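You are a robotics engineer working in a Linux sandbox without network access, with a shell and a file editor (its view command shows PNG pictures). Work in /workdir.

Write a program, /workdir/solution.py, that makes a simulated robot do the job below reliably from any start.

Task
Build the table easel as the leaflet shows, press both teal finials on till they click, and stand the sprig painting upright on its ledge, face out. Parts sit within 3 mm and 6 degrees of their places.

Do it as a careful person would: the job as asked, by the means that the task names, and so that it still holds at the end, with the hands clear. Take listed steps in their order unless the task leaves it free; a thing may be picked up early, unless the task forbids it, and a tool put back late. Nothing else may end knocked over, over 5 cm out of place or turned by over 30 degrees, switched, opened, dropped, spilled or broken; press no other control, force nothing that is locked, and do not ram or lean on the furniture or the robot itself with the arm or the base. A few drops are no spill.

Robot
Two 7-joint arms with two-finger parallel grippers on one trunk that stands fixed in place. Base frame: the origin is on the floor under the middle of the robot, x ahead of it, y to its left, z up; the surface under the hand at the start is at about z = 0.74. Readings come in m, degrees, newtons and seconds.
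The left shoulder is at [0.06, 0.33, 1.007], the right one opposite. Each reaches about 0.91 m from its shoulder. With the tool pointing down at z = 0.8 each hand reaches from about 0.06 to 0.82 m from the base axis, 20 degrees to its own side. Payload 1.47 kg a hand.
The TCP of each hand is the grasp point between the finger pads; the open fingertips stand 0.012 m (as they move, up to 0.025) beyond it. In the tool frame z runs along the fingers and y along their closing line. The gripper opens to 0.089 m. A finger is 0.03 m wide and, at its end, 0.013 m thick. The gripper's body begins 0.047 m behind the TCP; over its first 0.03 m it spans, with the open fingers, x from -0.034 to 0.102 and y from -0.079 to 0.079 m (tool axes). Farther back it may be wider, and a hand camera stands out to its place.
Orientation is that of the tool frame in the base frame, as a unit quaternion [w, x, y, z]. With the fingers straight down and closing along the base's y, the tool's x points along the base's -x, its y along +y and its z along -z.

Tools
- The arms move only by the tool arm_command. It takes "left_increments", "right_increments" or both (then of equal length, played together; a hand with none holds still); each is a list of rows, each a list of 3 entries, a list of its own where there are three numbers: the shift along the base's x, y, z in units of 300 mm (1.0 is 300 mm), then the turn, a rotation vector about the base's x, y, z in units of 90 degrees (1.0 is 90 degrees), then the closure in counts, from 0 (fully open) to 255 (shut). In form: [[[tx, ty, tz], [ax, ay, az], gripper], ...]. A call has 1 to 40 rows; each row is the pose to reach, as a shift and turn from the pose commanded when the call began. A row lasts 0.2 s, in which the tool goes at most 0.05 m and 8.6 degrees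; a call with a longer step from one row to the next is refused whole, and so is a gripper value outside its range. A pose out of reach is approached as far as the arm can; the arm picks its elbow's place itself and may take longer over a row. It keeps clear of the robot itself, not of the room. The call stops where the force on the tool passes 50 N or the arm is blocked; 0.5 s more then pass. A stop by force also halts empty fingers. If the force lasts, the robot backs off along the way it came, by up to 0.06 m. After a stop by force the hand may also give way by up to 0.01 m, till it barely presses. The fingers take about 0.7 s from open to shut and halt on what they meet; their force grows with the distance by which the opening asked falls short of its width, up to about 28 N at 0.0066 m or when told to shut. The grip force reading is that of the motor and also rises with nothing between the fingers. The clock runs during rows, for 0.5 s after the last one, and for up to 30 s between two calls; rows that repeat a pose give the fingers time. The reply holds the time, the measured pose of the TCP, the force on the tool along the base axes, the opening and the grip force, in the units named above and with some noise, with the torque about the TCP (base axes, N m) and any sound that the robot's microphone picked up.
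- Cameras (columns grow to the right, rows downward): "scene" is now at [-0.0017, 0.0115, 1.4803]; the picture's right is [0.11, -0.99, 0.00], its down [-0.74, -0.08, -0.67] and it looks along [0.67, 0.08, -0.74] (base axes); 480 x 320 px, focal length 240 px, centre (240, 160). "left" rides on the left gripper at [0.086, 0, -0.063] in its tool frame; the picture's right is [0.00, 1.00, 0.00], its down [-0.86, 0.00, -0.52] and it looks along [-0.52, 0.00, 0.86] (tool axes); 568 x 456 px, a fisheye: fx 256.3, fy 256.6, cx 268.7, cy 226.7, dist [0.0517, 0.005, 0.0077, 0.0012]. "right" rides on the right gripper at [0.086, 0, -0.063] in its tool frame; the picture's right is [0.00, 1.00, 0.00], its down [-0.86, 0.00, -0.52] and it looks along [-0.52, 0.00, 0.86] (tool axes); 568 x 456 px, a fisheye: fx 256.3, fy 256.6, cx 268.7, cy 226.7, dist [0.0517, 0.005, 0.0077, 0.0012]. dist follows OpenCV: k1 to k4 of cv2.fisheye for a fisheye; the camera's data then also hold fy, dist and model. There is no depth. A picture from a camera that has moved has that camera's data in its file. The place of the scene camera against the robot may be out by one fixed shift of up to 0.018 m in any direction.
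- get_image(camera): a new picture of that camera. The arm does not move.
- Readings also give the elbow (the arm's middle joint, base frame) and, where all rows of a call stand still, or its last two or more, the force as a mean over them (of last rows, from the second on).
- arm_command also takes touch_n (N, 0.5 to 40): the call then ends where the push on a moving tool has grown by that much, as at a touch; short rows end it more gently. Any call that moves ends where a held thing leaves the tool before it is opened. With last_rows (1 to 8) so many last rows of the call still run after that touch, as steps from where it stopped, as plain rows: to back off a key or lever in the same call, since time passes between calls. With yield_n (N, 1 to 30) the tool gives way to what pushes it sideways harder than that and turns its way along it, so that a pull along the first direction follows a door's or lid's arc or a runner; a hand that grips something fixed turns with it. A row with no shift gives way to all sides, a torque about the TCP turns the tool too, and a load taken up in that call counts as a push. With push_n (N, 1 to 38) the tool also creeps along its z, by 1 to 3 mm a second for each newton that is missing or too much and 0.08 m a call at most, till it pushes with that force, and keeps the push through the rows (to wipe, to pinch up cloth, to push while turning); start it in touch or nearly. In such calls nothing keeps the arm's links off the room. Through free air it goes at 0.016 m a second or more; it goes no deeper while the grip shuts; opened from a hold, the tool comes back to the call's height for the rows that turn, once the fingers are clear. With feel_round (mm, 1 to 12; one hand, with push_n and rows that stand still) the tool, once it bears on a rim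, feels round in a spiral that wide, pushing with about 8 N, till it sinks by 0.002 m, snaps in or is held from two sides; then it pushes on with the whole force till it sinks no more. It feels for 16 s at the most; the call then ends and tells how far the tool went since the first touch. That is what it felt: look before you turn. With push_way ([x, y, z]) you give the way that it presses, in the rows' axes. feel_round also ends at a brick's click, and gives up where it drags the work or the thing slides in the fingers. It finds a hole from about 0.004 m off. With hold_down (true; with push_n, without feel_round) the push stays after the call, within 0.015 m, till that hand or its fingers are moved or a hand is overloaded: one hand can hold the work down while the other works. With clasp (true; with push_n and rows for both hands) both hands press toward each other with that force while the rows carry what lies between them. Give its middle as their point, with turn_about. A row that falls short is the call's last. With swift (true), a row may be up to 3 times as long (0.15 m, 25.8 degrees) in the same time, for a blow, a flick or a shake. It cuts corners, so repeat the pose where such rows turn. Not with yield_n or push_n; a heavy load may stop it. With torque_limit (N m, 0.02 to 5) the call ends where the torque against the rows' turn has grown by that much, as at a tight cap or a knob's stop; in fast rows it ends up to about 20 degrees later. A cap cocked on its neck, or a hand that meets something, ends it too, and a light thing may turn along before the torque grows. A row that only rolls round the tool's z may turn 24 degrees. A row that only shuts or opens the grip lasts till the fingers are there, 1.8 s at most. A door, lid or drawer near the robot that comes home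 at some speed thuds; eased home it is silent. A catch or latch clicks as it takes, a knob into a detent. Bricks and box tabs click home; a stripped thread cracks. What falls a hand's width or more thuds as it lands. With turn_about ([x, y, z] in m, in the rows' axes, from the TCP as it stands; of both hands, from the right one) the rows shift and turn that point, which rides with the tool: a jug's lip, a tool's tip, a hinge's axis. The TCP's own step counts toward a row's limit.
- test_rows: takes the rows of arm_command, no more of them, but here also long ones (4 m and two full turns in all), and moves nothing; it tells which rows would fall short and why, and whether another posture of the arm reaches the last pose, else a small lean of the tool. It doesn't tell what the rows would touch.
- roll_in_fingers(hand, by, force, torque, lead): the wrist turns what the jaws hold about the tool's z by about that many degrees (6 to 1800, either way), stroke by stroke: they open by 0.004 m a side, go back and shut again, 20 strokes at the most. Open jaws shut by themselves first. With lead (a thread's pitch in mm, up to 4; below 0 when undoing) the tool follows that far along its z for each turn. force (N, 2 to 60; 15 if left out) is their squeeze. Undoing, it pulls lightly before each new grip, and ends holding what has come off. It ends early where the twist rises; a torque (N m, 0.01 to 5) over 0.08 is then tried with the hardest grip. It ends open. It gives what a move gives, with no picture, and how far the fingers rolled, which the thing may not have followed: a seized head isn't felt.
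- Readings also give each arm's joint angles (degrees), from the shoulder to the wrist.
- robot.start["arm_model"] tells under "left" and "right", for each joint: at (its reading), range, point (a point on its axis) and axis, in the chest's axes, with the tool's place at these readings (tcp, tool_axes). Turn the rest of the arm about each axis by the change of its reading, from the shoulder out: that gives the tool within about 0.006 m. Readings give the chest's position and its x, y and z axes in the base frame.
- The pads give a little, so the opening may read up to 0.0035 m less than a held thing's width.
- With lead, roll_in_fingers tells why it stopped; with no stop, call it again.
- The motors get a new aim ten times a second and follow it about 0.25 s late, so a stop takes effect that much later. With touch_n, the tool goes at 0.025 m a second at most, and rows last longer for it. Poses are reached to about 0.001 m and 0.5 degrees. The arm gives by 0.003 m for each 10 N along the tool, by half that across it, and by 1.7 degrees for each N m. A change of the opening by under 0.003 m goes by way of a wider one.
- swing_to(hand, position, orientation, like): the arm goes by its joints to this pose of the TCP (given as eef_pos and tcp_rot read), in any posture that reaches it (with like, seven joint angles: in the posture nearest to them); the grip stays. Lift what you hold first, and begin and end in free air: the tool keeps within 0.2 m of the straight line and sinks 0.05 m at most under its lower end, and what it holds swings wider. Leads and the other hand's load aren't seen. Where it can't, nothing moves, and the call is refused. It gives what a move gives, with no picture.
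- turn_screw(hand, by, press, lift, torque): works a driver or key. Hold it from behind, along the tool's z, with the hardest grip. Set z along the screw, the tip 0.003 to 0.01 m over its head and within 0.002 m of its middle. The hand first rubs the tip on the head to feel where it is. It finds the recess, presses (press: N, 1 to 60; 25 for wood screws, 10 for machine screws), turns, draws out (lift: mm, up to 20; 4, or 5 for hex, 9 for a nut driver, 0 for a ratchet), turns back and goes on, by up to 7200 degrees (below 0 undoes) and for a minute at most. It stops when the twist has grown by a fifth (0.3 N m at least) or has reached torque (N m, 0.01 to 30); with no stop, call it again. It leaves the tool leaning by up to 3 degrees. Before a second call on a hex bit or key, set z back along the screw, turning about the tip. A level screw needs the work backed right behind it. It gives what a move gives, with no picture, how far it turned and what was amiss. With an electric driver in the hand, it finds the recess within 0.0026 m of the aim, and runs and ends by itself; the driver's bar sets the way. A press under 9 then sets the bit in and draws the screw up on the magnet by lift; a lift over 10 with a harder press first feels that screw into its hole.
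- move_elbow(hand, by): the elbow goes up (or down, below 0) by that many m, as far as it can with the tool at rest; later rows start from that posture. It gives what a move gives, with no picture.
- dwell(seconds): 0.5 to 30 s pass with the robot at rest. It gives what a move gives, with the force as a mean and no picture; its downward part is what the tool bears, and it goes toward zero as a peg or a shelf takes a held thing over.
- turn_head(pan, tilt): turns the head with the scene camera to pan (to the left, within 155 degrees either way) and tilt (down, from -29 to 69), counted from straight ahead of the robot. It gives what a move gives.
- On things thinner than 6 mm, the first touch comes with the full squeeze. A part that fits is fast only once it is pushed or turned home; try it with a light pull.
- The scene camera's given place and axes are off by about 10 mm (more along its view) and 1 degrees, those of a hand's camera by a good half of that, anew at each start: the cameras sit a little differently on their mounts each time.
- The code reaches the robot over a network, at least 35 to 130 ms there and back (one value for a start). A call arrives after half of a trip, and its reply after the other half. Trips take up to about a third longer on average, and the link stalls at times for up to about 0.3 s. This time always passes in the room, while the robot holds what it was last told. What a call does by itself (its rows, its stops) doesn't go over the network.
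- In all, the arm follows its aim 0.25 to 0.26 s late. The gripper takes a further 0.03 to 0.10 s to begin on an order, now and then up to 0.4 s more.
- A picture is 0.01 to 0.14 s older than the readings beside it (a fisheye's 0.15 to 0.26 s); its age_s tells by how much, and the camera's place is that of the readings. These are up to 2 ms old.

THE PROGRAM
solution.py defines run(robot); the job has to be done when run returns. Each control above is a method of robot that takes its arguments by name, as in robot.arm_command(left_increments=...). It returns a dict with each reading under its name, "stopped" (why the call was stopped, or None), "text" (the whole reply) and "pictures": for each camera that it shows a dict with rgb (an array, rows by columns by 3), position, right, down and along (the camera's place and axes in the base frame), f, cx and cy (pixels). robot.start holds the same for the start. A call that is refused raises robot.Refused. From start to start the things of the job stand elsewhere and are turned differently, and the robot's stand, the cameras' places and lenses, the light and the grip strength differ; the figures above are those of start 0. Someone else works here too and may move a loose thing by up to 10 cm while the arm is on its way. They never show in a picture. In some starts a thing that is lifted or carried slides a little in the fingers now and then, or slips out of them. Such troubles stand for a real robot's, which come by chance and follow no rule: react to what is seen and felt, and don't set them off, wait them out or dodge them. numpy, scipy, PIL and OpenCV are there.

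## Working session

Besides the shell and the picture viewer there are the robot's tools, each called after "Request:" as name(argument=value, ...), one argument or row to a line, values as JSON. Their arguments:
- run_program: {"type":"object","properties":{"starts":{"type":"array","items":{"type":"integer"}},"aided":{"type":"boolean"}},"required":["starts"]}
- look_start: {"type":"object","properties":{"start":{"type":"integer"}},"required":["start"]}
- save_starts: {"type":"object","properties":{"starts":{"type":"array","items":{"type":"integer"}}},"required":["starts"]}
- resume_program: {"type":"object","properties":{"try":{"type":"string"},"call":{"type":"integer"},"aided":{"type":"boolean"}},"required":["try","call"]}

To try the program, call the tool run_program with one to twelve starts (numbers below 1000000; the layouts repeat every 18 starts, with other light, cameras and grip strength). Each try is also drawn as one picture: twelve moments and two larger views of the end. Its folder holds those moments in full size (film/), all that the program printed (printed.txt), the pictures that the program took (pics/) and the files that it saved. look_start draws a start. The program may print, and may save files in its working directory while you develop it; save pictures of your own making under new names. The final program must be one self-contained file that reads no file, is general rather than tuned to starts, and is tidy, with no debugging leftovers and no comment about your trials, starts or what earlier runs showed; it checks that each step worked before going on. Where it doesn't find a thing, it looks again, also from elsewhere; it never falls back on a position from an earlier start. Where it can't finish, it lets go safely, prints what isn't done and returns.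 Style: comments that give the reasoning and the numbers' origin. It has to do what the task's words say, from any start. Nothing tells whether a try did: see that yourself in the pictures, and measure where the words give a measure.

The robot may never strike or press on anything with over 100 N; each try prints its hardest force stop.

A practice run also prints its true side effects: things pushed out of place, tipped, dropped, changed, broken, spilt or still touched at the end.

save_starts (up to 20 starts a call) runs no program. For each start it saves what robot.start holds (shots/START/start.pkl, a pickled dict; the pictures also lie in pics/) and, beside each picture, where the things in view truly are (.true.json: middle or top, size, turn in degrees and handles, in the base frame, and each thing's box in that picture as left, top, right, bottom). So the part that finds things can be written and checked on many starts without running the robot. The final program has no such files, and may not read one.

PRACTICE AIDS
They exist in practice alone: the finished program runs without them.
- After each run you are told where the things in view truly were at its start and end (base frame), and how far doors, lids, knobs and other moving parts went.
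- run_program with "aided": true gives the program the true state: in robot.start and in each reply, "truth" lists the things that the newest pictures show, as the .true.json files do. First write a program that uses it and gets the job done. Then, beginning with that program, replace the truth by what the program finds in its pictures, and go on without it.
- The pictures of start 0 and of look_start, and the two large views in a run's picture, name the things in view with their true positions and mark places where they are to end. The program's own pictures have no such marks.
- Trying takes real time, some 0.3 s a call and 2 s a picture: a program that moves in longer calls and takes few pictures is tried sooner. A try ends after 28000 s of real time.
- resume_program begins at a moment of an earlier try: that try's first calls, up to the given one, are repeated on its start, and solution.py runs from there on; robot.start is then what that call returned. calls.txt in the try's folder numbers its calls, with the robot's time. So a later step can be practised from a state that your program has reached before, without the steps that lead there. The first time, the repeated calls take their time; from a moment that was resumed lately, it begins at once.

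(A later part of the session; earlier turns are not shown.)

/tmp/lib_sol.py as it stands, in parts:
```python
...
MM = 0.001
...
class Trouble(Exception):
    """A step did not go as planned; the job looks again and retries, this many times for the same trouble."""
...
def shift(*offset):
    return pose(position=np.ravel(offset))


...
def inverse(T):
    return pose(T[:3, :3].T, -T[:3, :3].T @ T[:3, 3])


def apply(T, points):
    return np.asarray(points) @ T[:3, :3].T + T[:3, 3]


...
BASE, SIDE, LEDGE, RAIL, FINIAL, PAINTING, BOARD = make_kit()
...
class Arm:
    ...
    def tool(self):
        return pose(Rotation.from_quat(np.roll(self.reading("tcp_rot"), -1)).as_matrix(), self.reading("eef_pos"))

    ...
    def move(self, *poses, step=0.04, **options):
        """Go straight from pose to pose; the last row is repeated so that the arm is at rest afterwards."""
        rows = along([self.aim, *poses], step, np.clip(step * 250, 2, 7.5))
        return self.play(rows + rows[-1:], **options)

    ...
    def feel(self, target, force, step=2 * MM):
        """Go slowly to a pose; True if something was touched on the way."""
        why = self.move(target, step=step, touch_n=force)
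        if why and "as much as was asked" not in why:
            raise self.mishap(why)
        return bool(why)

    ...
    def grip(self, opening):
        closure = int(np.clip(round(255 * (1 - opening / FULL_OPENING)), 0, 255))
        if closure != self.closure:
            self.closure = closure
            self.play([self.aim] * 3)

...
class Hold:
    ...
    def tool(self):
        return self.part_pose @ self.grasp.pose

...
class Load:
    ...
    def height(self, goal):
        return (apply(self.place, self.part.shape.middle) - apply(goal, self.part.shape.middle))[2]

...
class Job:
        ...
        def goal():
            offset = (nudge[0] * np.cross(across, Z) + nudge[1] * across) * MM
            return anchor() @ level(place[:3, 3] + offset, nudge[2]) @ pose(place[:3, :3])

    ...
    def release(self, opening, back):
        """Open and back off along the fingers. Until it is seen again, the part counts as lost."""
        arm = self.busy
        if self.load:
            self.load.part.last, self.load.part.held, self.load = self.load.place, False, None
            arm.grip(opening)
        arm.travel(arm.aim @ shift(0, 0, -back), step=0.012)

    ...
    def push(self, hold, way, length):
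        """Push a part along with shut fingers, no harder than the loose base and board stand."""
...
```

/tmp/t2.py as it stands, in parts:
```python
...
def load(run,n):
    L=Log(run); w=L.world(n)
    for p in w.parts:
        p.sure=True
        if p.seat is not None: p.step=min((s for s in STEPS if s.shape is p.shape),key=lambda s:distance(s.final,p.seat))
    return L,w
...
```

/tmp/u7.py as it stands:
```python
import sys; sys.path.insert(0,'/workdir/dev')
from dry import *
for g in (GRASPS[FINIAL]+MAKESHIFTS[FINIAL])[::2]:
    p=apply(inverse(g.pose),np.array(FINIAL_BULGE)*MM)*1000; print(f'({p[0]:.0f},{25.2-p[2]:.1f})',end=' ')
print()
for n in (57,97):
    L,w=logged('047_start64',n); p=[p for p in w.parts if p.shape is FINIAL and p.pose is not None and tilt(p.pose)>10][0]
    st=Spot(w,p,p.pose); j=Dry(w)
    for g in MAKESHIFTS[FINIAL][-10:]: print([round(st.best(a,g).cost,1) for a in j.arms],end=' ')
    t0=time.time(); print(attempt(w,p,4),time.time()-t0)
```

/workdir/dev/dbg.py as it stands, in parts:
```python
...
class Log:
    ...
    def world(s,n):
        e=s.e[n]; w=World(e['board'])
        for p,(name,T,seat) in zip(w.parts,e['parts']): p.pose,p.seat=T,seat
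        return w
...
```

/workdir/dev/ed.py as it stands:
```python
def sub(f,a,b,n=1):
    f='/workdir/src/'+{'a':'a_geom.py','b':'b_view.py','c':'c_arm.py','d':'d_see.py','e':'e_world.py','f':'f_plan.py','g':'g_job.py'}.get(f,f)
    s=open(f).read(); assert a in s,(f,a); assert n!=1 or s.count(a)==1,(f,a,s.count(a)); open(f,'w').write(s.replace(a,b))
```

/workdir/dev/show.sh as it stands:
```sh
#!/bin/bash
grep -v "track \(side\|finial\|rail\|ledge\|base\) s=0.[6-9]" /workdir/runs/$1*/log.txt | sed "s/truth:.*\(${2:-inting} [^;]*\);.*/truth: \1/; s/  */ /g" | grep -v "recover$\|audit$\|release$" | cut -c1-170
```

```bash
cd /workdir; cp -r src /tmp/src_v8; cat > /tmp/e1.py <<'EOF'
import sys; sys.path.insert(0,'/workdir/dev')
from ed import sub
sub('c','''class Chain:''','''class Slip(Trouble):
    """A part has slipped out of the fingers; that comes by chance, so another try is as good as the first."""
    patience = 12


class Chain:''')
sub('c','''return Trouble("the part slipped out") if''','''return Slip("the part slipped out") if''')
sub('g','''raise Trouble(f"the {shape.name} slipped out")''','''raise Slip("the part slipped out")''')
sub('g','''          (0, 0, 1.5), (0, 0, -1.5), (-3.6, 0, 0), (3.6, 0, 0)]''','''          (0, 2, 0), (0, -2, 0), (0, 0, 1.5), (0, 0, -1.5), (-3.6, 0, 0), (3.6, 0, 0)]''')
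sub('g','''            arm.feel(shift(0, 0, -load.height(goal()) - 9 * MM) @ arm.aim, 5)
''','''            beyond = 9 * MM if entry else 18 * MM   # the push takes 2 mm to grow; a tipped part is aimed high
            arm.feel(shift(0, 0, -load.height(goal()) - beyond) @ arm.aim, 5)
''')
sub('g','''        load.arm.grip(load.width + 4 * MM)   # it rights itself between the loose fingers
        self.release(give.opening, give.back)
''','''        loose = load.width + 4 * MM
        load.arm.grip(loose)   # it rights itself between the fingers; the lower one of a rolled hand would tip it
        self.release(loose if abs(give.tool[2, 1]) > 0.3 else give.opening, give.back)
''')
sub('g','''        world, load, arm = self.world, self.load, self.load.arm
        points = np.vstack(''','''        world, load, arm = self.world, self.load, self.load.arm
        place = load.place   # it may hang lower than is known: lift the hand, and reckon as if the part had stayed
        arm.move(shift(0, 0, 0.035) @ arm.aim, step=5 * MM, touch_n=6)
        load.pose = inverse(arm.tool) @ place
        points = np.vstack(''')
sub('g','''        self.push(hold, way, abs(offset))
''','''        self.push(hold, way, abs(offset) + 2 * MM)   # the fingertips' rounding and the arm's give take up that much
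''')
sub('g','''        shaken, checked = world.base.pose is None, False
        for _ in range(90):''','''        shaken, checked, pushes = world.base.pose is None, False, 0
        for _ in range(150):''')
sub('g','''                elif abs(apply(world.painting.seat, PAINTING.middle)[1]) > 1.8 * MM:
                    checked = False
''','''                elif abs(apply(world.painting.seat, PAINTING.middle)[1]) > 1.8 * MM and pushes < 4:
                    checked, pushes = False, pushes + 1
''')
EOF
python3 /tmp/e1.py; awk 'length>120{print FILENAME": "FNR}' src/*.py; cat dev/z_nat.py; cat dev/build.sh; cat dev/summ.py
```

```text
_D['cap']=2700
#!/bin/bash
cd /workdir; cat src/*.py "$@" > solution.py
import sys,glob,re
for d in sorted(glob.glob(f'/workdir/runs/{sys.argv[1]}_start*')):
    L=open(d+'/log.txt').read().splitlines(); print('==',d.split('/')[-1])
    step=''
    for l in L:
        if 'STEP' in l: step=l.split('STEP')[1]
        m=re.search(r'in hand s=(\S+) n=\d+ d=\[(.*?)\] r=\[(.*?)\]',l)
        slid=m and (max(abs(float(x)) for x in m.group(2).split())>2.5 or float(m.group(1))<0.55)
        e=re.search(r'track .* err \[(.*?)\]',l); bad=e and max(abs(float(x)) for x in e.group(1).split())>2.2 and 'finial' not in l
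        if slid or bad or re.search(r'Trying|INJECT|let_go|Stopped|Not done|is built|end, clock|FORCE|LOST|Error|Interrupt|thud$|dislodge|centre|regrasp|set_down',l) and 'feel' not in l: print('  ',step,'|',re.sub(r'\s+',' ',l)[:150])
```

```bash
cd /workdir; cat src/a_geom.py | sed -n 1,60p; grep -n "def tip_reach" -B3 -A40 src/a_geom.py
```

```text
"""Build the table easel of the leaflet and stand the painting on it.

The hand cameras first calibrate their own mounts and map the table. Each part is then found by
fitting its edges to pictures, picked, measured again in the fingers, aligned with its slot or pegs
and lowered by touch. After every move the program looks at what is really there and does the first
step of the leaflet that is still open, so a part that was moved, slid or fell is simply taken anew.

Lengths are in metres and angles in degrees unless a name or comment says otherwise. A pose is a
4 x 4 matrix. The sizes of the kit and of the gripper were measured in calibrated hand pictures.
"""
import collections
import contextlib
import copy
import functools
import heapq
import itertools
import time

import cv2
import numpy as np
from scipy.optimize import least_squares
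from scipy.spatial import ConvexHull, KDTree
from scipy.spatial.transform import Rotation

MM = 0.001
X, Y, Z = np.eye(3)


class Trouble(Exception):
    """A step did not go as planned; the job looks again and retries, this many times for the same trouble."""
    patience = 3


# ---------------------------------------------------------------- poses

def pose(rotation=np.eye(3), position=(0, 0, 0)):
    T = np.zeros((4, 4))
    T[:3, :3], T[:3, 3], T[3, 3] = rotation, position, 1
    return T


def shift(*offset):
    return pose(position=np.ravel(offset))


def turn(axis, degrees):
    return pose(cv2.Rodrigues(np.radians(np.multiply(axis, degrees, dtype=float)))[0])


def about(point, T):
    """The motion T, made about a point in place of the origin."""
    return shift(point) @ T @ shift(-np.asarray(point))


def inverse(T):
    return pose(T[:3, :3].T, -T[:3, :3].T @ T[:3, 3])


def apply(T, points):
    return np.asarray(points) @ T[:3, :3].T + T[:3, 3]
290-FULL_OPENING = 0.0888
291-
292-
293:def tip_reach(opening):
294-    """How far the fingertips stand beyond the TCP: they swing on links (measured by touching the board)."""
295-    return np.interp(opening, [0, 0.012, 0.027, 0.04, 0.06, FULL_OPENING],
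296-                     [0.0245, 0.0252, 0.0252, 0.0239, 0.0211, 0.0125])
297-
298-
299-@functools.cache
300-def hand_shape(opening_mm):
301-    """The gripper in the tool frame; the first two solids are the pads."""
302-    tip, gap = tip_reach(opening_mm * MM) / MM, opening_mm / 2
303-
304-    def finger(sign, outline):
305-        return Solid(np.array([(x, sign * (gap + out), tip - back) for out, back in outline for x in (-15, 15)]) * MM)
306-
307-    def section(z, thick, wide, corner):
308-        return [(sx * x, sy * y, z) for sx in (-1, 1) for sy in (-1, 1)
309-                for x, y in ((thick, wide - corner), (thick - corner, wide))]
310-
311-    solids = [finger(sign, [(0, 0), (13, 0), (13, 37), (0, 37)]) for sign in (-1, 1)]
312-    solids += [finger(sign, [(0, 35), (13, 35), (32, 53), (32, 66), (0, 72)]) for sign in (-1, 1)]
313-    solids += [Solid(np.array(section(-45, 28, 54, 6) + section(-100, 33, 52, 12)
314-                              + section(-155, 38, 43, 20)) * MM),
315-               Solid(np.vstack([ring(0, 0, -150, 40), ring(0, 0, -200, 42)])),   # flange
316-               box((-10, 10), (-56, 56), (-174, -152)),                          # its plug
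317-               box((-9, 9), (-82, 82), (-88, -50)),                              # outer links
318-               box((-61, -30), (-18, 18), (-122, -80)),                          # box on the back
319-               box((64, 114), (-18, 18), (-104, -54)),                           # camera
320-               prism([(30, -132), (30, -112), (85, -80), (85, -100)], (-9, 9))]  # its stalk
321-    # The link that carries each finger reaches lower and farther out than it looks (found by touch).
322-    solids += [box((-8, 8), (sign * gap, sign * min(gap + 44, 80)), (tip - 72, tip - 35.5 - 0.4 * gap))
323-               for sign in (-1, 1)]
324-    return Shape("hand", solids, [])
325-
326-
327-def hand_at(opening):
328-    return hand_shape(round(opening / MM))
329-
330-
331-def clearance(points, solids, enough=0.03):
332-    """The least gap between points and solids, or enough where it is more."""
333-    columns, least = np.ascontiguousarray(points.T), enough
```

```bash
cd /workdir; dev/build.sh dev/z_debug.py dev/z_nat.py; python3 -c "import ast;ast.parse(open('solution.py').read())"; timeout 200 python3 /tmp/u7.py 2>&1 | tail -15
```

```text
(0,10.0) (-3,7.7) (3,7.7) (-6,7.1) (6,7.1) (-8,7.3) (8,7.3) (0,7.5) (-3,5.2) (3,5.2) (-6,4.4) (6,4.4) (-0,9.5) (-3,7.2) (3,7.2) (-6,6.6) (6,6.6) (-8,6.7) (8,6.7) (-8,6.4) (8,6.4) (-8,6.7) (8,6.7) (0,8.0) (-4,5.8) (4,5.8) (-7,5.3) (7,5.3) (-9,5.5) (9,5.5) (-9,5.3) (9,5.3) (-9,5.5) (9,5.5) (0,5.5) (-4,3.4) (4,3.4) (-9,3.3) (9,3.3) (-11,3.9) (11,3.9) (-11,3.8) (11,3.8) (-11,4.0) (11,4.0) (-8,7.2) (8,7.2) (-8,7.7) (8,7.7) (0,4.5) (-9,2.5) (9,2.5) (-12,3.2) (12,3.2) (-12,3.2) (12,3.2) (-12,3.4) (12,3.4) (0,4.5) (-9,2.5) (9,2.5) (-12,3.2) (12,3.2) (-12,3.2) (12,3.2) (-12,3.4) (12,3.4) (0,3.5) (-4,0.7) (4,0.7) (-8,0.0) (8,0.0) (-8,-2.1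) (8,-2.1) (0,4.0) (-1,3.4) (-3,3.2) (-5,4.0) (-6,5.6) 
[inf, inf] [inf, inf] [inf, inf] [inf, inf] [inf, inf] [inf, inf] [inf, inf] [inf, inf] [inf, inf] [inf, inf] ('ok', ['pick0', 'put0', 'pick25', 'put52', 'pick0', 'put0']) 24.101104021072388
[inf, inf] [inf, inf] [inf, inf] [inf, inf] [inf, inf] [inf, inf] [inf, inf] [inf, inf] [inf, inf] [inf, inf] ('ok', ['pick12', 'put12', 'pick25', 'put52', 'pick0', 'put0']) 24.629717350006104
```

Request:
run_program(
  starts=[72,73,74,75,76,77,78,79,80,81,82,83],
  aided=true,
)

```text
start 72: the program ran to its end; ended at 664 s after 227 calls; force stops 0; side effects: none; picture: runs/049_start72/film.png
truly, at the start (base frame, m): easel side middle [0.581, 0.29, 0.841], turned -90.0 degrees; easel side middle [0.582, -0.09, 0.841], turned -90.0 degrees; easel ledge middle [0.713, 0.4, 0.756], turned 65.0 degrees; easel top rail middle [0.713, -0.035, 0.752], turned 70.0 degrees; sprig painting middle [0.717, -0.18, 0.801], turned -90.0 degrees; teal finial middle [0.758, 0.296, 0.757], turned -90.0 degrees; teal finial middle [0.489, 0.062, 0.757], turned -91.0 degrees; red t-shirt middle [0.612, -0.65, 0.742]; easel base middle [0.582, 0.1, 0.755], turned -90.0 degrees; blue project board middle [0.642, 0.1, 0.754], turned -90.0 degrees
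truly, at the end (base frame, m): easel side middle [0.582, 0.058, 0.843], turned -90.0 degrees; easel side middle [0.582, 0.142, 0.843], turned -90.0 degrees; easel ledge middle [0.55, 0.101, 0.796], turned -90.0 degrees; easel top rail middle [0.607, 0.101, 0.92], turned 91.0 degrees; sprig painting middle [0.568, 0.1, 0.848], turned -90.0 degrees; teal finial middle [0.607, 0.142, 0.938], turned 144.0 degrees; teal finial middle [0.607, 0.059, 0.938], turned -18.0 degrees
Trying again: the finial does not lie as it was seen before.
The easel is built and the painting stands on it.
end, clock

start 73: the program ran to its end; ended at 1319 s after 430 calls; force stops 0; side effects: none; picture: runs/049_start73/film.png
truly, at the start (base frame, m): easel side middle [0.531, 0.29, 0.841], turned -90.0 degrees; easel side middle [0.532, -0.09, 0.841], turned -90.0 degrees; easel ledge middle [0.68, 0.302, 0.756], turned 34.0 degrees; easel top rail middle [0.7, 0.168, 0.752], turned -94.0 degrees; sprig painting middle [0.667, -0.18, 0.801], turned -90.0 degrees; teal finial middle [0.471, 0.228, 0.757], turned 158.0 degrees; teal finial middle [0.724, -0.005, 0.757], turned -130.0 degrees; easel base middle [0.532, 0.1, 0.755], turned -90.0 degrees; blue project board middle [0.592, 0.1, 0.754], turned -90.0 degrees; table easel leaflet middle [0.862, 0.1, 0.873], turned -90.0 degrees
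truly, at the end (base frame, m): easel side middle [0.532, 0.142, 0.843], turned -90.0 degrees; easel side middle [0.532, 0.058, 0.843], turned -90.0 degrees; easel ledge middle [0.499, 0.1, 0.796], turned -90.0 degrees; easel top rail middle [0.557, 0.1, 0.92], turned -90.0 degrees; sprig painting middle [0.517, 0.1, 0.848], turned -90.0 degrees; teal finial middle [0.557, 0.142, 0.938], turned 147.0 degrees; teal finial middle [0.556, 0.058, 0.938], turned -55.0 degrees; red t-shirt middle [0.562, -0.65, 0.742]
Trying again: the part slipped out.
Trying again: the part slipped out.
Trying again: the painting had to be pushed.
Trying again: the painting had to be pushed.
Trying again: the painting had to be pushed.
The easel is built and the painting stands on it.
end, clock

start 74: the program ran to its end; ended at 476 s after 187 calls; force stops 0; side effects: none; picture: runs/049_start74/film.png
truly, at the start (base frame, m): easel side middle [0.481, 0.34, 0.841], turned -90.0 degrees; easel side middle [0.482, -0.04, 0.841], turned -90.0 degrees; easel ledge middle [0.567, 0.464, 0.756], turned 46.0 degrees; easel top rail middle [0.62, -0.012, 0.752], turned 171.0 degrees; sprig painting middle [0.617, -0.13, 0.801], turned -90.0 degrees; teal finial middle [0.553, 0.277, 0.757], turned 41.0 degrees; teal finial middle [0.545, -0.136, 0.757], turned 41.0 degrees; easel base middle [0.482, 0.15, 0.755], turned -90.0 degrees; blue project board middle [0.542, 0.15, 0.754], turned -90.0 degrees
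truly, at the end (base frame, m): easel side middle [0.482, 0.192, 0.843], turned -90.0 degrees; easel side middle [0.482, 0.108, 0.843], turned -90.0 degrees; easel ledge middle [0.45, 0.15, 0.796], turned -90.0 degrees; easel top rail middle [0.506, 0.15, 0.92], turned 91.0 degrees; sprig painting middle [0.469, 0.149, 0.848], turned -90.0 degrees; teal finial middle [0.506, 0.192, 0.938], turned -61.0 degrees; teal finial middle [0.507, 0.108, 0.938], turned 82.0 degrees; red t-shirt middle [0.512, -0.6, 0.742]
The easel is built and the painting stands on it.
end, clock

start 75: the program ran to its end; ended at 475 s after 188 calls; force stops 0; side effects: none; picture: runs/049_start75/film.png
truly, at the start (base frame, m): easel side middle [0.531, 0.14, 0.841], turned -90.0 degrees; easel side middle [0.532, -0.24, 0.841], turned -90.0 degrees; easel ledge middle [0.537, 0.32, 0.756], turned 30.0 degrees; easel top rail middle [0.731, 0.261, 0.752], turned -86.0 degrees; sprig painting middle [0.667, -0.33, 0.801], turned -90.0 degrees; teal finial middle [0.519, 0.062, 0.757], turned 120.0 degrees; teal finial middle [0.744, -0.318, 0.757], turned 93.0 degrees; red t-shirt middle [0.562, -0.8, 0.742]
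truly, at the end (base frame, m): easel side middle [0.531, -0.008, 0.843], turned -90.0 degrees; easel side middle [0.531, -0.092, 0.843], turned -90.0 degrees; easel ledge middle [0.499, -0.05, 0.796], turned -90.0 degrees; easel top rail middle [0.555, -0.05, 0.92], turned -90.0 degrees; sprig painting middle [0.517, -0.05, 0.848], turned -90.0 degrees; teal finial middle [0.556, -0.008, 0.938], turned 135.0 degrees; teal finial middle [0.556, -0.092, 0.938], turned -171.0 degrees
The easel is built and the painting stands on it.
end, clock

start 76: the program ran to its end; ended at 459 s after 188 calls; force stops 0; side effects: none; picture: runs/049_start76/film.png
truly, at the start (base frame, m): easel side middle [0.431, 0.14, 0.841], turned -90.0 degrees; easel side middle [0.432, -0.24, 0.841], turned -90.0 degrees; easel ledge middle [0.312, 0.273, 0.75], turned 89.0 degrees; easel top rail middle [0.628, 0.192, 0.752], turned 97.0 degrees; sprig painting middle [0.567, -0.33, 0.801], turned -90.0 degrees; teal finial middle [0.497, 0.212, 0.757], turned -106.0 degrees; teal finial middle [0.352, -0.385, 0.757], turned 23.0 degrees; easel base middle [0.432, -0.05, 0.755], turned -90.0 degrees; blue project board middle [0.492, -0.05, 0.754], turned -90.0 degrees; table easel leaflet middle [0.767, -0.057, 0.873], turned -90.0 degrees
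truly, at the end (base frame, m): easel side middle [0.432, -0.008, 0.843], turned -90.0 degrees; easel side middle [0.432, -0.091, 0.843], turned -90.0 degrees; easel ledge middle [0.4, -0.049, 0.796], turned -90.0 degrees; easel top rail middle [0.457, -0.05, 0.92], turned 90.0 degrees; sprig painting middle [0.418, -0.05, 0.848], turned -90.0 degrees; teal finial middle [0.457, -0.008, 0.938], turned 177.0 degrees; teal finial middle [0.457, -0.091, 0.938], turned 126.0 degrees
The easel is built and the painting stands on it.
end, clock

start 77: the program ran to its end; ended at 1044 s after 304 calls; force stops 0; side effects: te ledge on the floor; picture: runs/049_start77/film.png
truly, at the start (base frame, m): easel side middle [0.531, 0.19, 0.841], turned -90.0 degrees; easel side middle [0.532, -0.19, 0.841], turned -90.0 degrees; easel ledge middle [0.458, 0.278, 0.756], turned 26.0 degrees; easel top rail middle [0.671, -0.051, 0.752], turned 36.0 degrees; sprig painting middle [0.667, -0.28, 0.801], turned -90.0 degrees; teal finial middle [0.735, 0.24, 0.757], turned 11.0 degrees; teal finial middle [0.63, -0.213, 0.757], turned 28.0 degrees; easel base middle [0.532, 0.0, 0.755], turned -90.0 degrees; blue project board middle [0.592, 0.0, 0.754], turned -90.0 degrees
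truly, at the end (base frame, m): easel side middle [0.532, 0.042, 0.843], turned -90.0 degrees; easel side middle [0.531, -0.041, 0.843], turned -90.0 degrees; easel ledge middle [0.382, 0.077, 0.007], turned -81.0 degrees; easel top rail middle [0.671, -0.051, 0.752], turned 36.0 degrees; sprig painting middle [0.667, -0.28, 0.801], turned -90.0 degrees; teal finial middle [0.735, 0.24, 0.757], turned 11.0 degrees; teal finial middle [0.63, -0.213, 0.757], turned 28.0 degrees
Trying again: the part slipped out.
Trying again: the ledge cannot be found.
Stopped: the ledge cannot be found.
Not done: ledge, rail, left finial, right finial, painting.
end, clock

start 78: the program ran to its end; ended at 498 s after 196 calls; force stops 0; side effects: none; picture: runs/049_start78/film.png
truly, at the start (base frame, m): easel side middle [0.482, 0.29, 0.841], turned -90.0 degrees; easel side middle [0.482, -0.09, 0.841], turned -90.0 degrees; easel ledge middle [0.65, 0.185, 0.756], turned 98.0 degrees; easel top rail middle [0.348, 0.164, 0.746], turned 87.0 degrees; sprig painting middle [0.617, -0.18, 0.801], turned -90.0 degrees; teal finial middle [0.349, 0.35, 0.751], turned 33.0 degrees; teal finial middle [0.579, -0.055, 0.757], turned -24.0 degrees; easel base middle [0.482, 0.1, 0.755], turned -90.0 degrees; blue project board middle [0.542, 0.1, 0.754], turned -90.0 degrees; table easel leaflet middle [0.812, 0.1, 0.873], turned -90.0 degrees
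truly, at the end (base frame, m): easel side middle [0.482, 0.142, 0.843], turned -90.0 degrees; easel side middle [0.482, 0.058, 0.843], turned -90.0 degrees; easel ledge middle [0.45, 0.1, 0.796], turned -90.0 degrees; easel top rail middle [0.507, 0.1, 0.92], turned 90.0 degrees; sprig painting middle [0.469, 0.098, 0.848], turned -90.0 degrees; teal finial middle [0.507, 0.058, 0.938], turned -61.0 degrees; teal finial middle [0.507, 0.142, 0.938], turned -99.0 degrees; red t-shirt middle [0.512, -0.65, 0.742]
The easel is built and the painting stands on it.
end, clock

start 79: the program ran to its end; ended at 655 s after 251 calls; force stops 0; side effects: none; picture: runs/049_start79/film.png
truly, at the start (base frame, m): easel side middle [0.531, 0.34, 0.841], turned -90.0 degrees; easel side middle [0.532, -0.04, 0.841], turned -90.0 degrees; easel ledge middle [0.569, 0.518, 0.756], turned -164.0 degrees; easel top rail middle [0.5, 0.011, 0.752], turned 178.0 degrees; sprig painting middle [0.667, -0.13, 0.801], turned -90.0 degrees; teal finial middle [0.669, 0.239, 0.757], turned -103.0 degrees; teal finial middle [0.393, 0.011, 0.751], turned 122.0 degrees; red t-shirt middle [0.562, -0.6, 0.742]; easel base middle [0.532, 0.15, 0.755], turned -90.0 degrees
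truly, at the end (base frame, m): easel side middle [0.532, 0.192, 0.843], turned -90.0 degrees; easel side middle [0.532, 0.108, 0.843], turned -90.0 degrees; easel ledge middle [0.499, 0.15, 0.796], turned -90.0 degrees; easel top rail middle [0.557, 0.15, 0.92], turned 90.0 degrees; sprig painting middle [0.517, 0.151, 0.848], turned -90.0 degrees; teal finial middle [0.556, 0.192, 0.938], turned -173.0 degrees; teal finial middle [0.557, 0.108, 0.938], turned 74.0 degrees; red t-shirt middle [0.562, -0.6, 0.742]
Trying again: the part slipped out.
The easel is built and the painting stands on it.
end, clock

start 80: the program ran to its end; ended at 539 s after 204 calls; force stops 0; side effects: none; picture: runs/049_start80/film.png
truly, at the start (base frame, m): easel side middle [0.432, 0.29, 0.841], turned -90.0 degrees; easel side middle [0.432, -0.09, 0.841], turned -90.0 degrees; easel ledge middle [0.445, 0.393, 0.756], turned -17.0 degrees; easel top rail middle [0.411, -0.02, 0.752], turned -168.0 degrees; sprig painting middle [0.567, -0.18, 0.801], turned -90.0 degrees; teal finial middle [0.318, 0.104, 0.751], turned 18.0 degrees; teal finial middle [0.431, -0.176, 0.757], turned 168.0 degrees; easel base middle [0.432, 0.1, 0.755], turned -90.0 degrees; blue project board middle [0.492, 0.1, 0.754], turned -90.0 degrees; table easel leaflet middle [0.762, 0.1, 0.873], turned -90.0 degrees
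truly, at the end (base frame, m): easel side middle [0.432, 0.142, 0.843], turned -90.0 degrees; easel side middle [0.432, 0.058, 0.843], turned -90.0 degrees; easel ledge middle [0.399, 0.1, 0.796], turned -90.0 degrees; easel top rail middle [0.456, 0.1, 0.92], turned -90.0 degrees; sprig painting middle [0.417, 0.1, 0.848], turned -90.0 degrees; teal finial middle [0.456, 0.058, 0.938], turned -70.0 degrees; teal finial middle [0.456, 0.142, 0.938], turned -125.0 degrees; red t-shirt middle [0.462, -0.65, 0.742]
Trying again: the finial is gone.
The easel is built and the painting stands on it.
end, clock

start 81: the program ran to its end; ended at 658 s after 246 calls; force stops 0; side effects: none; picture: runs/049_start81/film.png
truly, at the start (base frame, m): easel side middle [0.481, 0.19, 0.841], turned -90.0 degrees; easel side middle [0.482, -0.19, 0.841], turned -90.0 degrees; easel ledge middle [0.481, 0.373, 0.756], turned -117.0 degrees; easel top rail middle [0.668, -0.033, 0.752], turned 107.0 degrees; sprig painting middle [0.617, -0.28, 0.801], turned -90.0 degrees; teal finial middle [0.353, 0.07, 0.751], turned -127.0 degrees; teal finial middle [0.613, -0.158, 0.757], turned 126.0 degrees; easel base middle [0.482, 0.0, 0.755], turned -90.0 degrees; blue project board middle [0.542, 0.0, 0.754], turned -90.0 degrees; table easel leaflet middle [0.812, 0.0, 0.873], turned -90.0 degrees
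truly, at the end (base frame, m): easel side middle [0.481, 0.042, 0.843], turned -90.0 degrees; easel side middle [0.482, -0.042, 0.843], turned -90.0 degrees; easel ledge middle [0.449, 0.0, 0.796], turned -90.0 degrees; easel top rail middle [0.506, 0.0, 0.92], turned 91.0 degrees; sprig painting middle [0.468, -0.001, 0.848], turned -90.0 degrees; teal finial middle [0.506, 0.042, 0.938], turned -57.0 degrees; teal finial middle [0.507, -0.042, 0.938], turned 172.0 degrees
Trying again: the part slipped out.
Trying again: the part slipped out.
The easel is built and the painting stands on it.
end, clock

start 82: the program ran to its end; ended at 583 s after 237 calls; force stops 0; side effects: none; picture: runs/049_start82/film.png
truly, at the start (base frame, m): easel side middle [0.531, 0.24, 0.841], turned -90.0 degrees; easel side middle [0.532, -0.14, 0.841], turned -90.0 degrees; easel ledge middle [0.703, 0.274, 0.756], turned -120.0 degrees; easel top rail middle [0.669, 0.023, 0.752], turned 98.0 degrees; sprig painting middle [0.667, -0.23, 0.801], turned -90.0 degrees; teal finial middle [0.442, 0.084, 0.757], turned -63.0 degrees; teal finial middle [0.527, -0.254, 0.757], turned 178.0 degrees; easel base middle [0.532, 0.05, 0.755], turned -90.0 degrees; blue project board middle [0.592, 0.05, 0.754], turned -90.0 degrees; table easel leaflet middle [0.862, 0.05, 0.873], turned -90.0 degrees
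truly, at the end (base frame, m): easel side middle [0.532, 0.092, 0.843], turned -90.0 degrees; easel side middle [0.532, 0.008, 0.843], turned -90.0 degrees; easel ledge middle [0.499, 0.051, 0.796], turned -90.0 degrees; easel top rail middle [0.557, 0.05, 0.92], turned 90.0 degrees; sprig painting middle [0.518, 0.052, 0.848], turned -90.0 degrees; teal finial middle [0.556, 0.092, 0.938], turned -143.0 degrees; teal finial middle [0.556, 0.008, 0.938], turned -102.0 degrees
Trying again: the part slipped out.
The easel is built and the painting stands on it.
end, clock

start 83: the program ran to its end; ended at 476 s after 185 calls; force stops 0; side effects: none; picture: runs/049_start83/film.png
truly, at the start (base frame, m): easel side middle [0.431, 0.29, 0.841], turned -90.0 degrees; easel side middle [0.432, -0.09, 0.841], turned -90.0 degrees; easel ledge middle [0.569, 0.445, 0.756], turned -23.0 degrees; easel top rail middle [0.586, 0.154, 0.752], turned -102.0 degrees; sprig painting middle [0.567, -0.18, 0.801], turned -90.0 degrees; teal finial middle [0.41, 0.338, 0.757], turned -46.0 degrees; teal finial middle [0.548, -0.096, 0.757], turned 132.0 degrees; easel base middle [0.432, 0.1, 0.755], turned -90.0 degrees; blue project board middle [0.492, 0.1, 0.754], turned -90.0 degrees; table easel leaflet middle [0.764, 0.096, 0.873], turned -90.0 degrees
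truly, at the end (base frame, m): easel side middle [0.432, 0.142, 0.843], turned -91.0 degrees; easel side middle [0.432, 0.059, 0.843], turned -90.0 degrees; easel ledge middle [0.4, 0.101, 0.796], turned -90.0 degrees; easel top rail middle [0.457, 0.1, 0.92], turned -90.0 degrees; sprig painting middle [0.418, 0.1, 0.848], turned -90.0 degrees; teal finial middle [0.456, 0.142, 0.938], turned 134.0 degrees; teal finial middle [0.457, 0.059, 0.938], turned 141.0 degrees; red t-shirt middle [0.462, -0.65, 0.742]
The easel is built and the painting stands on it.
end, clock
```

```bash
cd /workdir; dev/show.sh 049_start77 ledge | tail -32; grep -h "STOPPED.*left the tool" runs/04[0-9]_*/log.txt | wc -l; for d in runs/0[34]*; do [ -f $d/log.txt ] && awk -v d=$d '/  pick /{p=$5} /left the tool/{print d, p, $(NF-2), $(NF-1), $NF, $7,$8}' $d/log.txt; done | tail -50
```

```text
[496s c86 p26] STOPPED stopped in row 23 (left hand): the held thing left the tool; the commanded pose is now the measured one [437.6 3. 842.4]
[496s c86 p26] heard: thud
Trying again: the part slipped out.
[548s c97 p29] truth: ledge [382. 77. 7.] y-81 t155
[549s c97 p29] find
[634s c103 p32] search 
 ledge LOST
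[836s c134 p46] search 
 ledge LOST
[932s c140 p49] search 
 ledge LOST
[1093s c170 p63] search 
 ledge LOST
[1171s c177 p66] search 
 ledge LOST
[1171s c177 p66] STEP ledge
[1171s c177 p66] find
[1319s c207 p80] search 
 ledge LOST
[1461s c236 p94] search 
 ledge LOST
Trying again: the ledge cannot be found.
[1509s c244 p97] truth: ledge [382. 77. 7.] y-81 t155
[1510s c244 p97] STEP ledge
[1510s c244 p97] find
[1623s c273 p111] search 
 ledge LOST
[1754s c303 p125] search 
 ledge LOST
Stopped: the ledge cannot be found.
Not done: ledge, rail, left finial, right finial, painting.
[1772s c304 p125] end, clock 1044.3
26
runs/031_start30 side [504.6 93.8 946.2] row 9
runs/031_start30 side the measured one. stopped in
runs/031_start30 side [516.8 126.7 863.6] row 15
runs/031_start30 side the measured one. stopped in
runs/031_start30 side [508.4 26.9 816.1] row 8
runs/031_start30 side the measured one. stopped in
runs/031_start34 painting [421. -6.9 937.6] row 17
runs/031_start34 painting the measured one. stopped in
runs/031_start35 side [555.4 190.9 938.7] row 10
runs/031_start35 side the measured one. stopped in
runs/045_start54 ledge [688.2 334.5 802.3] row 1
runs/045_start55 side 528. -201.3 791.3] row 36
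runs/045_start56 ledge [526.4 351.5 982.6] row 17
runs/047_start62 rail [363.9 -30.1 803.2] row 8
runs/047_start64 ledge [638.5 200.9 983.5] row 14
runs/048_start68 side [607.1 108.3 964.6] row 7
runs/048_start68 ledge [668.3 161.7 980.2] row 14
runs/048_start68 ledge [717.6 374. 962.8] row 9
runs/048_start68 rail [742.2 110.3 796.6] row 8
runs/048_start68 finial [603. 18.7 984.6] row 16
runs/048_start70 side [553.5 39.5 936.6] row 12
runs/048_start70 rail [678.5 31.5 802.8] row 8
runs/048_start70 finial 554.4 -104.7 986.5] row 27
runs/048_start70 finial [698.2 4.3 827.4] row 9
runs/048_start70 finial 705.4 -185.7 914.3] row 12
runs/048_start70 finial [699. -29.8 858.5] row 16
runs/048_start71 side 533.1 341.3 1106.5] row 18
runs/048_start71 side [520.7 229.2 992.4] row 12
runs/048_start71 ledge 487.8 798. ] row 14
runs/049_start73 ledge [679.9 302.2 943.4] row 8
runs/049_start73 painting [478.2 -9.4 957.7] row 14
runs/049_start77 ledge [437.6 3. 842.4] row 23
runs/049_start79 ledge [565.5 494.3 962.6] row 10
runs/049_start81 ledge [480.9 372.4 801.8] row 8
runs/049_start81 rail [655.3 11.7 945.5] row 8
runs/049_start82 rail [646.3 31.8 981.1] row 10
```

View /workdir/runs/049_start77/film.png

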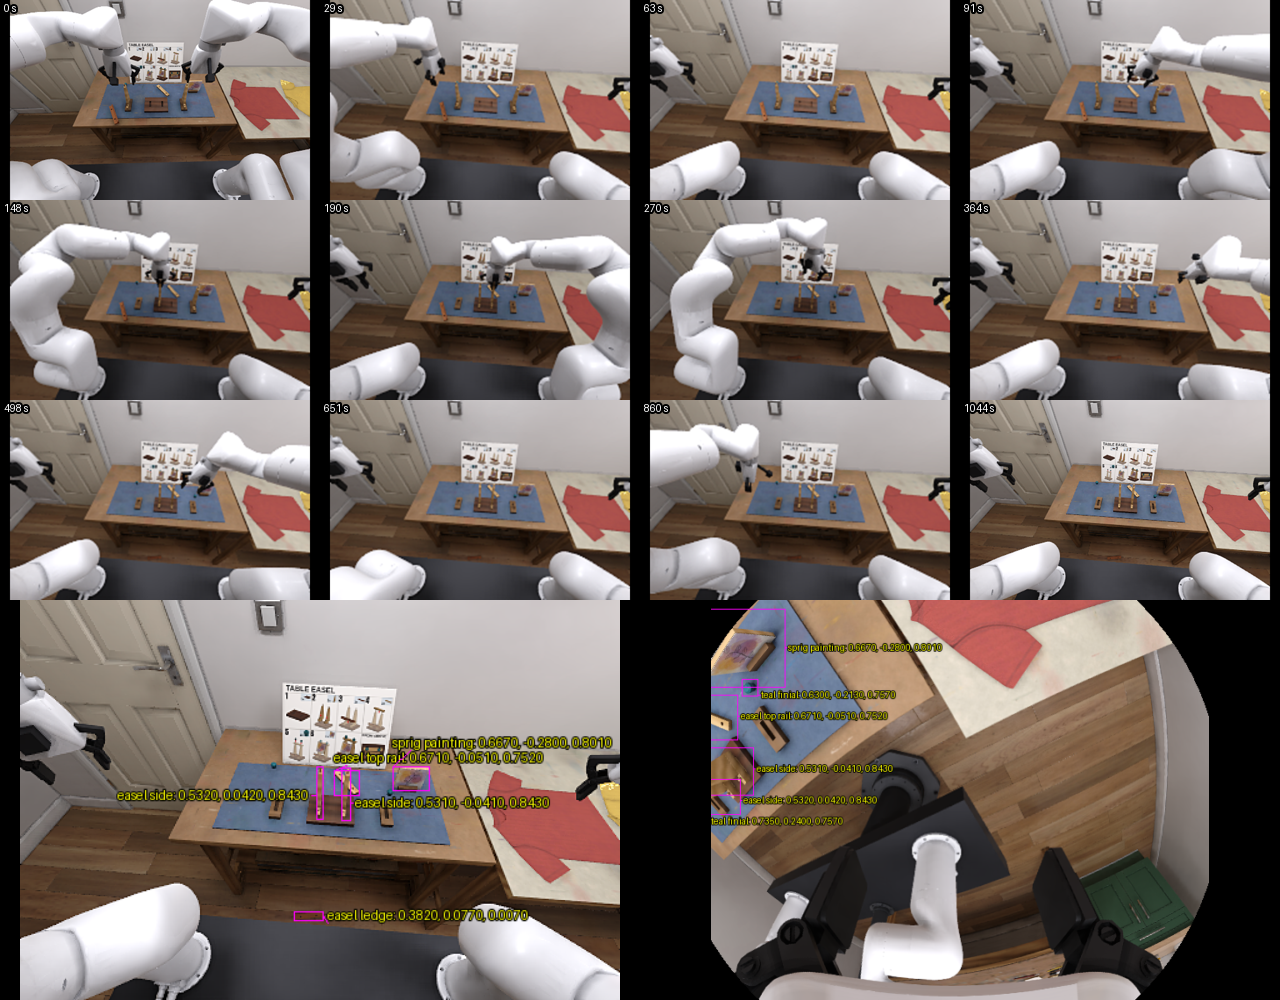

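```bash
cd /workdir; cat dev/dry.py; cat dev/dbg.py; sed -n '/^SPAN/,/^FULL_OPENING/p' src/a_geom.py | head -90
```

```text
"""planner coverage without the simulator"""
from data import *
import json, lib_sol as S, collections
SH={'easel side':SIDE,'easel ledge':LEDGE,'easel top rail':RAIL,'sprig painting':PAINTING,'teal finial':FINIAL,'easel base':BASE}
def layout(i):
    th={}
    for f in glob.glob(f'/workdir/shots/{i}/pics/*.true.json'):
        for t in json.load(open(f))['things']: th[t['name'],tuple(t['centre'])]=t
    th=list(th.values()); p=[t for t in th if 'painting' in t['name']][0]['centre']
    w=World(shift(p[0]-0.075,p[1]+0.28,0.746)); w.base.pose=w.board@w.base.home; free=w.parts[1:]
    for t in sorted(th,key=lambda t:-t['centre'][1]):
        if t['name'] in SH and 'base' not in t['name']:
            q=[p for p in free if p.shape is SH[t['name']]][0]; free.remove(q); q.pose=level(t['centre'],t['yaw']+90)@shift(-q.shape.middle); q.sure=True
    return w
def heightmap(w,part):
    solids=w.solids(part)
    def h(P):
        z=w.ground(P)[:,2]; z[apply(inverse(w.table),P)[:,0]<-0.21]=0
        for s in solids:
            m=((P[:,:2]>s.low[:2])&(P[:,:2]<s.high[:2])).all(1)
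            if m.any():
                n=s.planes; num=-(P[m,:2]@n[:,:2].T+n[:,3]); up=n[:,2]>1e-6; dn=n[:,2]<-1e-6; fl=~up&~dn
                top=(num[:,up]/n[up,2]).min(1); bot=(num[:,dn]/n[dn,2]).max(1); ok=(top>=bot)&(num[:,fl]>=0).all(1)
                zz=z[m]; zz[ok]=np.maximum(zz[ok],top[ok]); z[m]=zz
        return z
    return h
def drop(w,part,T):
    """settle from pose T: lowest middle over small tilts"""
    h=heightmap(w,part); sk=np.vstack([s.skin(3*MM) for s in part.shape.solids]); com=sk.mean(0); c=apply(T,com)
    def at(a):
        P=shift(c)@turn(np.r_[a,0],1)@shift(-c)@T; pts=apply(P,sk); return shift(0,0,(h(pts)-pts[:,2]).max())@P
    a=np.zeros(2); best=apply(at(a),com)[2]
    for step in (4,2,1,.4):
        for _ in range(10):
            o=[(apply(at(a+step*np.array([np.cos(k),np.sin(k)])),com)[2],k) for k in np.arange(12)*np.pi/6]; z,k=min(o)
            if z>best-1e-5: break
            best=z; a=a+step*np.array([np.cos(k),np.sin(k)])
    P=at(a); return P if np.linalg.norm(a)<30 and apply(P,com)[2]<0.746+0.05 else None
class R:
    class Refused(Exception): pass
class Dry(Job):
    def __init__(s,w):
        r=R(); r.start=pickle.load(open('/workdir/shots/0/start.pkl','rb')); Job.__init__(s,r); s.world=w; s.log=[]
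        for a in s.arms:
            a.aim=a.rest; a.travel=(lambda *p,a=a,**k:setattr(a,'aim',p[-1])); a.grip=(lambda o,a=a:s.readings.__setitem__(a.name+'_width',o)); a.look=lambda:None; a.twist=lambda:0
    def park(s,arm): arm.aim=arm.rest
    def straighten(s,arm): pass
    def grasp(s,part,hold):
        s.approach(hold); hold.arm.aim=hold.tool; s.log+=[f'-scoop{angle_between(hold.part_pose,part.pose):.0f}{hold.arm.name[0]}']*(len(hold.lead_in)>1); hold.arm.grip(hold.grasp.width)
        s.world.put(part,None); s.load=Load(part,hold); part.held=True; s.log.append(f'pick{180-tilt(hold.tool):.0f}')
    def pick(s,part,hold): s.grasp(part,hold); hold.arm.aim=shift(0,0,LIFT)@hold.arm.aim
    def lower(s,give,entry,on_base):
        s.go(give.arm,shift(0,0,entry+HOVER)@give.tool); give.arm.aim=give.tool; s.log.append(f'put{180-tilt(give.tool):.0f}'); return give
    def release(s,o,back):
        s.load.part.held=False; s.load=None; s.busy.grip(o); s.busy.aim=s.busy.aim@shift(0,0,-back)
    def press(s,step): pass
    def tip_back(s): pass
    def audit(s): pass
    def find(s,part):
        if part.pose is None: part.pose=s.true
        part.sure=True
World.follow=lambda *a:True; World.review=lambda *a,**k:True
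def setup(i,k):
    w=layout(i)
    for step in STEPS[:k+1]:
        goal=w.base.pose@step.final; p=min((p for p in w.parts if p.shape is step.shape and p.step is None),key=lambda p:distance(p.pose,goal))
        if step is not STEPS[k]: w.adopt(p,step,goal)
    return w,p,goal
def case(i,k,seed):
    rng=np.random.default_rng([i,k,seed]); w,p,goal=setup(i,k)
    for _ in range(200):
        a,b=apply(p.pose,p.shape.middle),apply(goal,p.shape.middle); c=a+(b-a)*rng.random()+rng.normal(size=3)*(0.06 if p.shape is not LEDGE else 0.035)
        if apply(inverse(w.board),c)[0]<-0.17 or apply(inverse(w.board),c)[0]>0.15: continue
        rests=RESTS[p.shape] if p.shape is not PAINTING else [resting(PAINTING,turn(Y,a)) for a in (90,-90)]
        if p.shape is SIDE: rests=rests+[resting(SIDE,turn(Y,a)) for a in (94.2,-111)]
        T=drop(w,p,level(c,rng.random()*360 if p.shape is not PAINTING else rng.normal()*15)@rests[rng.integers(len(rests))])
        if T is not None and not(p.shape is FINIAL and w.settled(FINIAL,T) is T): p.pose=w.settled(p.shape,T); p.sure=True; return w,p
def plot(w,size=1.0,extra=()):
    im=np.full((int(460*size),int(900*size),3),255,np.uint8)
    def px(P): q=apply(inverse(w.board),P); return np.c_[450-q[:,1]*1000,230-q[:,0]*1000]*size
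    for sol,col in [(w.slabs()[1],(200,220,255))]+[(s,(150,150,150)) for s in BOARD.at(w.board)[:-1]]+[(s,(180,120,60) if p.seat is not None or p is w.base else (220,40,40)) for p in w.parts if p.pose is not None for s in p.shape.at(p.pose)]+[(s,(0,160,0)) for s in extra]:
        hull=cv2.convexHull(px(sol.corners).astype(np.int32)); cv2.fillPoly(im,[hull],col); cv2.polylines(im,[hull],True,(0,0,0))
    return im
def attempt(w,p,k):
    j=Dry(w)
    def push(hold,way,length):
        j.go(hold.arm,hold.tool@shift(0,0,-hold.back)); j.log.append(f'push{length*1000:.0f}')
        T=drop(w,p,shift(way*length)@p.pose)
        if T is None: raise Trouble('ends high')
        j.true=w.settled(p.shape,T)
    j.push=push
    def set_down(give):
        Job.set_down(j,give)
        if p.pose is None and p.shape is PAINTING: j.true=give.part_pose
        elif p.pose is None:
            T=give.part_pose; n={(LEDGE,3):1}.get((p.shape,j.was),0); c=w.ground(apply(T,p.shape.middle)); j.log.append('ttip')
            j.true=min((level(c,yaw)@RESTS[p.shape][n] for yaw in range(0,360,5)),key=lambda P:misfit(p.shape,P,T)[1])
    j.set_down=set_down
    try:
        for _ in range(16):
            if p.pose is None: j.find(p)
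            j.was=rest_number(p.shape,p.pose)
            with contextlib.suppress(Cramped): j.do(STEPS[k])
            if STEPS[k] not in w.open_steps(): return 'ok',j.log
        return 'loop',j.log
    except Trouble as t: return str(t),j.log
if __name__=='__main__':
    ks=[int(c) for c in sys.argv[1]]; seeds=range(int(sys.argv[2])); ims=[]
    for k in ks:
        C=collections.Counter(); t0=time.time()
        for i in range(18):
            for seed in seeds:
                c=case(i,k,seed)
                if c is None: continue
                w,p=c; im=plot(w,0.4); T=p.pose; t1=time.time(); r,log=attempt(w,p,k); C[r if r!='ok' else 'ok '+''.join(x[1] for x in log if x[:3]!='put')]+=1
                if r!='ok' or time.time()-t1>60:
                    print(' ',k,i,seed,r,log,(apply(T,p.shape.middle)*1000).round(),f'tilt {tilt(T):.0f} {time.time()-t1:.0f}s',flush=True); cv2.putText(im,f'{k} {i} {seed} t{tilt(T):.0f}',(2,14),0,0.5,(0,0,0)); ims.append(im)
        print(STEPS[k].name,dict(C),f'{time.time()-t0:.0f}s',flush=True)
    if ims: sheet('/tmp/dry%s.png'%sys.argv[1],ims[:24])
def logged(run,n):
    from dbg import Log
    L=Log(run); w=L.world(n)
    for p in w.parts:
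        p.sure=True
        if p.seat is not None: p.step=min((s for s in STEPS if s.shape is p.shape),key=lambda s:distance(s.final,p.seat))
    return L,w
from data import *
class Log:
    def __init__(s,run):
        f=glob.glob(f'/workdir/runs/{run}*/dbg.pkl')[0]; d=pickle.load(open(f,'rb')); s.mounts=d['mounts']; s.e={e['n']:e for e in d['log']}
    def view(s,n):
        e=s.e[n]; pic=dict(e['pic']); pic['rgb']=cv2.imdecode(pic['rgb'],cv2.IMREAD_COLOR)
        return View(pic,e['tool'],e['opening'],s.mounts[e['cam']])
    def world(s,n):
        e=s.e[n]; w=World(e['board'])
        for p,(name,T,seat) in zip(w.parts,e['parts']): p.pose,p.seat=T,seat
        return w
    def truth(s,n,name): return [t for t in s.e[n]['truth'] or [] if name in t['name']]
SPAN = 42                  # slots, pegs and holes are this far to either side of the middle
TOE_PEG = (-28.5, 0, 22)   # foot of a side's short peg, on which the ledge sits
TOP_PEG = (24, 0, 150)     # foot of its long peg, which passes through the rail into a finial
RAIL_THICK = 12
LEDGE_FLOOR, LEDGE_LIP = 12, -10    # top of the ledge's floor; inner face of its lip


def make_kit():
    def holes(z):
        return loop(ring(0, SPAN, z, 4.6)) + loop(ring(0, -SPAN, z, 4.6))

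    def block(xs, half, zs):
        return prism_edges([(xs[0], zs[0]), (xs[1], zs[0]), (xs[1], zs[1]), (xs[0], zs[1])], half)

    def peg(foot, height):
        x, y, z = foot
        return [ring(x, y, z, 4), ring(x, y, z + height - 1.3, 4), ring(x, y, z + height, 2.7)]

    slots = [e for y in (-SPAN, SPAN) for e in loop(rectangle((-24.6, 24.6), (y - 6.6, y + 6.6), 0))]
    base = Shape("base", [box((-60, 60), (-80, 80), (-18, 0))], block((-60, 60), 80, (-18, 0)) + slots)

    plate = [(45.5, 22), (36, 150), (12, 150), (-18, 35), (-18, 22)]
    profile = plate + [(-45.5, 22), (-45.5, 0), (-24, 0), (-24, -12), (24, -12), (24, 0), (45.5, 0)]
    side = Shape("side", [prism(plate, (-6, 6)), box((-45.5, 45.5), (-6, 6), (0, 22)),
                          box((-24, 24), (-6, 6), (-12, 0))],
                 prism_edges(profile, 6), [peg(TOE_PEG, 9.5), peg(TOP_PEG, 20)])

    profile = [(-17, 0), (10, 0), (10, LEDGE_FLOOR), (LEDGE_LIP, LEDGE_FLOOR), (LEDGE_LIP, 21), (-17, 21)]
    ledge = Shape("ledge", [box((-17, 10), (-75, 75), (0, LEDGE_FLOOR)), box((-17, LEDGE_LIP), (-75, 75), (0, 21))],
                  prism_edges(profile, 75) + holes(0) + holes(LEDGE_FLOOR))

    rail = Shape("rail", [box((-12, 12), (-66, 66), (0, RAIL_THICK))],
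                 block((-12, 12), 66, (0, RAIL_THICK)) + holes(0) + holes(RAIL_THICK))

    rings = [ring(0, 0, z, r, 24) for z, r in ((0, 8.8), (8.3, 8.8), (13, 11.5), (17.5, 11.5), (23, 6.8))]
    finial = Shape("finial", [], loop(ring(0, 0, 0, 4.2)) + loop(ring(0, 0, 0, 8.8)), [rings[:2], rings[1:]])

    # A wooden panel with the painted sheet on its front; it is the panel's edges that show clearly.
    painting = Shape("painting", [box((-5, 6), (-51, 51), (0, 102)), box((-6, -5), (-49, 49), (2, 100))],
                     block((-5, 6), 51, (0, 102)))

    # The board: origin in the middle of its top. Its blocks hold the sides and the painting upright,
    # and the leaflet leans backwards behind it.
    solids, edges = [], loop(rectangle((-160, 160), (-390, 390), 0))
    for y in (-190, 190):
        solids.append(box((-110, -10), (y - 20, y + 20), (0, 16)))
        edges += loop(rectangle((-110, -10), (y - 20, y + 20), 16))
    solids += [box(xs, (-315, -245), (0, 22)) for xs in ((58, 68), (82, 92))]
    solids.append(prism([(172, -6), (263, 262), (370, -6)], (-212, 212)))
    return base, side, ledge, rail, finial, painting, Shape("board", solids, edges)


BASE, SIDE, LEDGE, RAIL, FINIAL, PAINTING, BOARD = make_kit()
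BOARD_SLAB = box((-160, 160), (-390, 390), (-40, 0))
TABLE_FRONT = -210   # the board is laid out this far from the table's front edge
TABLE_SLAB = box((TABLE_FRONT, 500), (-520, 520), (-60, -6))
SIDE_BLOCKS = [shift(-60 * MM, y * MM, 16 * MM) for y in (190, -190)]   # a side in its block, on the board
PAINTING_BLOCK = shift(75 * MM, -280 * MM, 4 * MM)


# ---------------------------------------------------------------- the gripper's shape

FULL_OPENING = 0.0888
```

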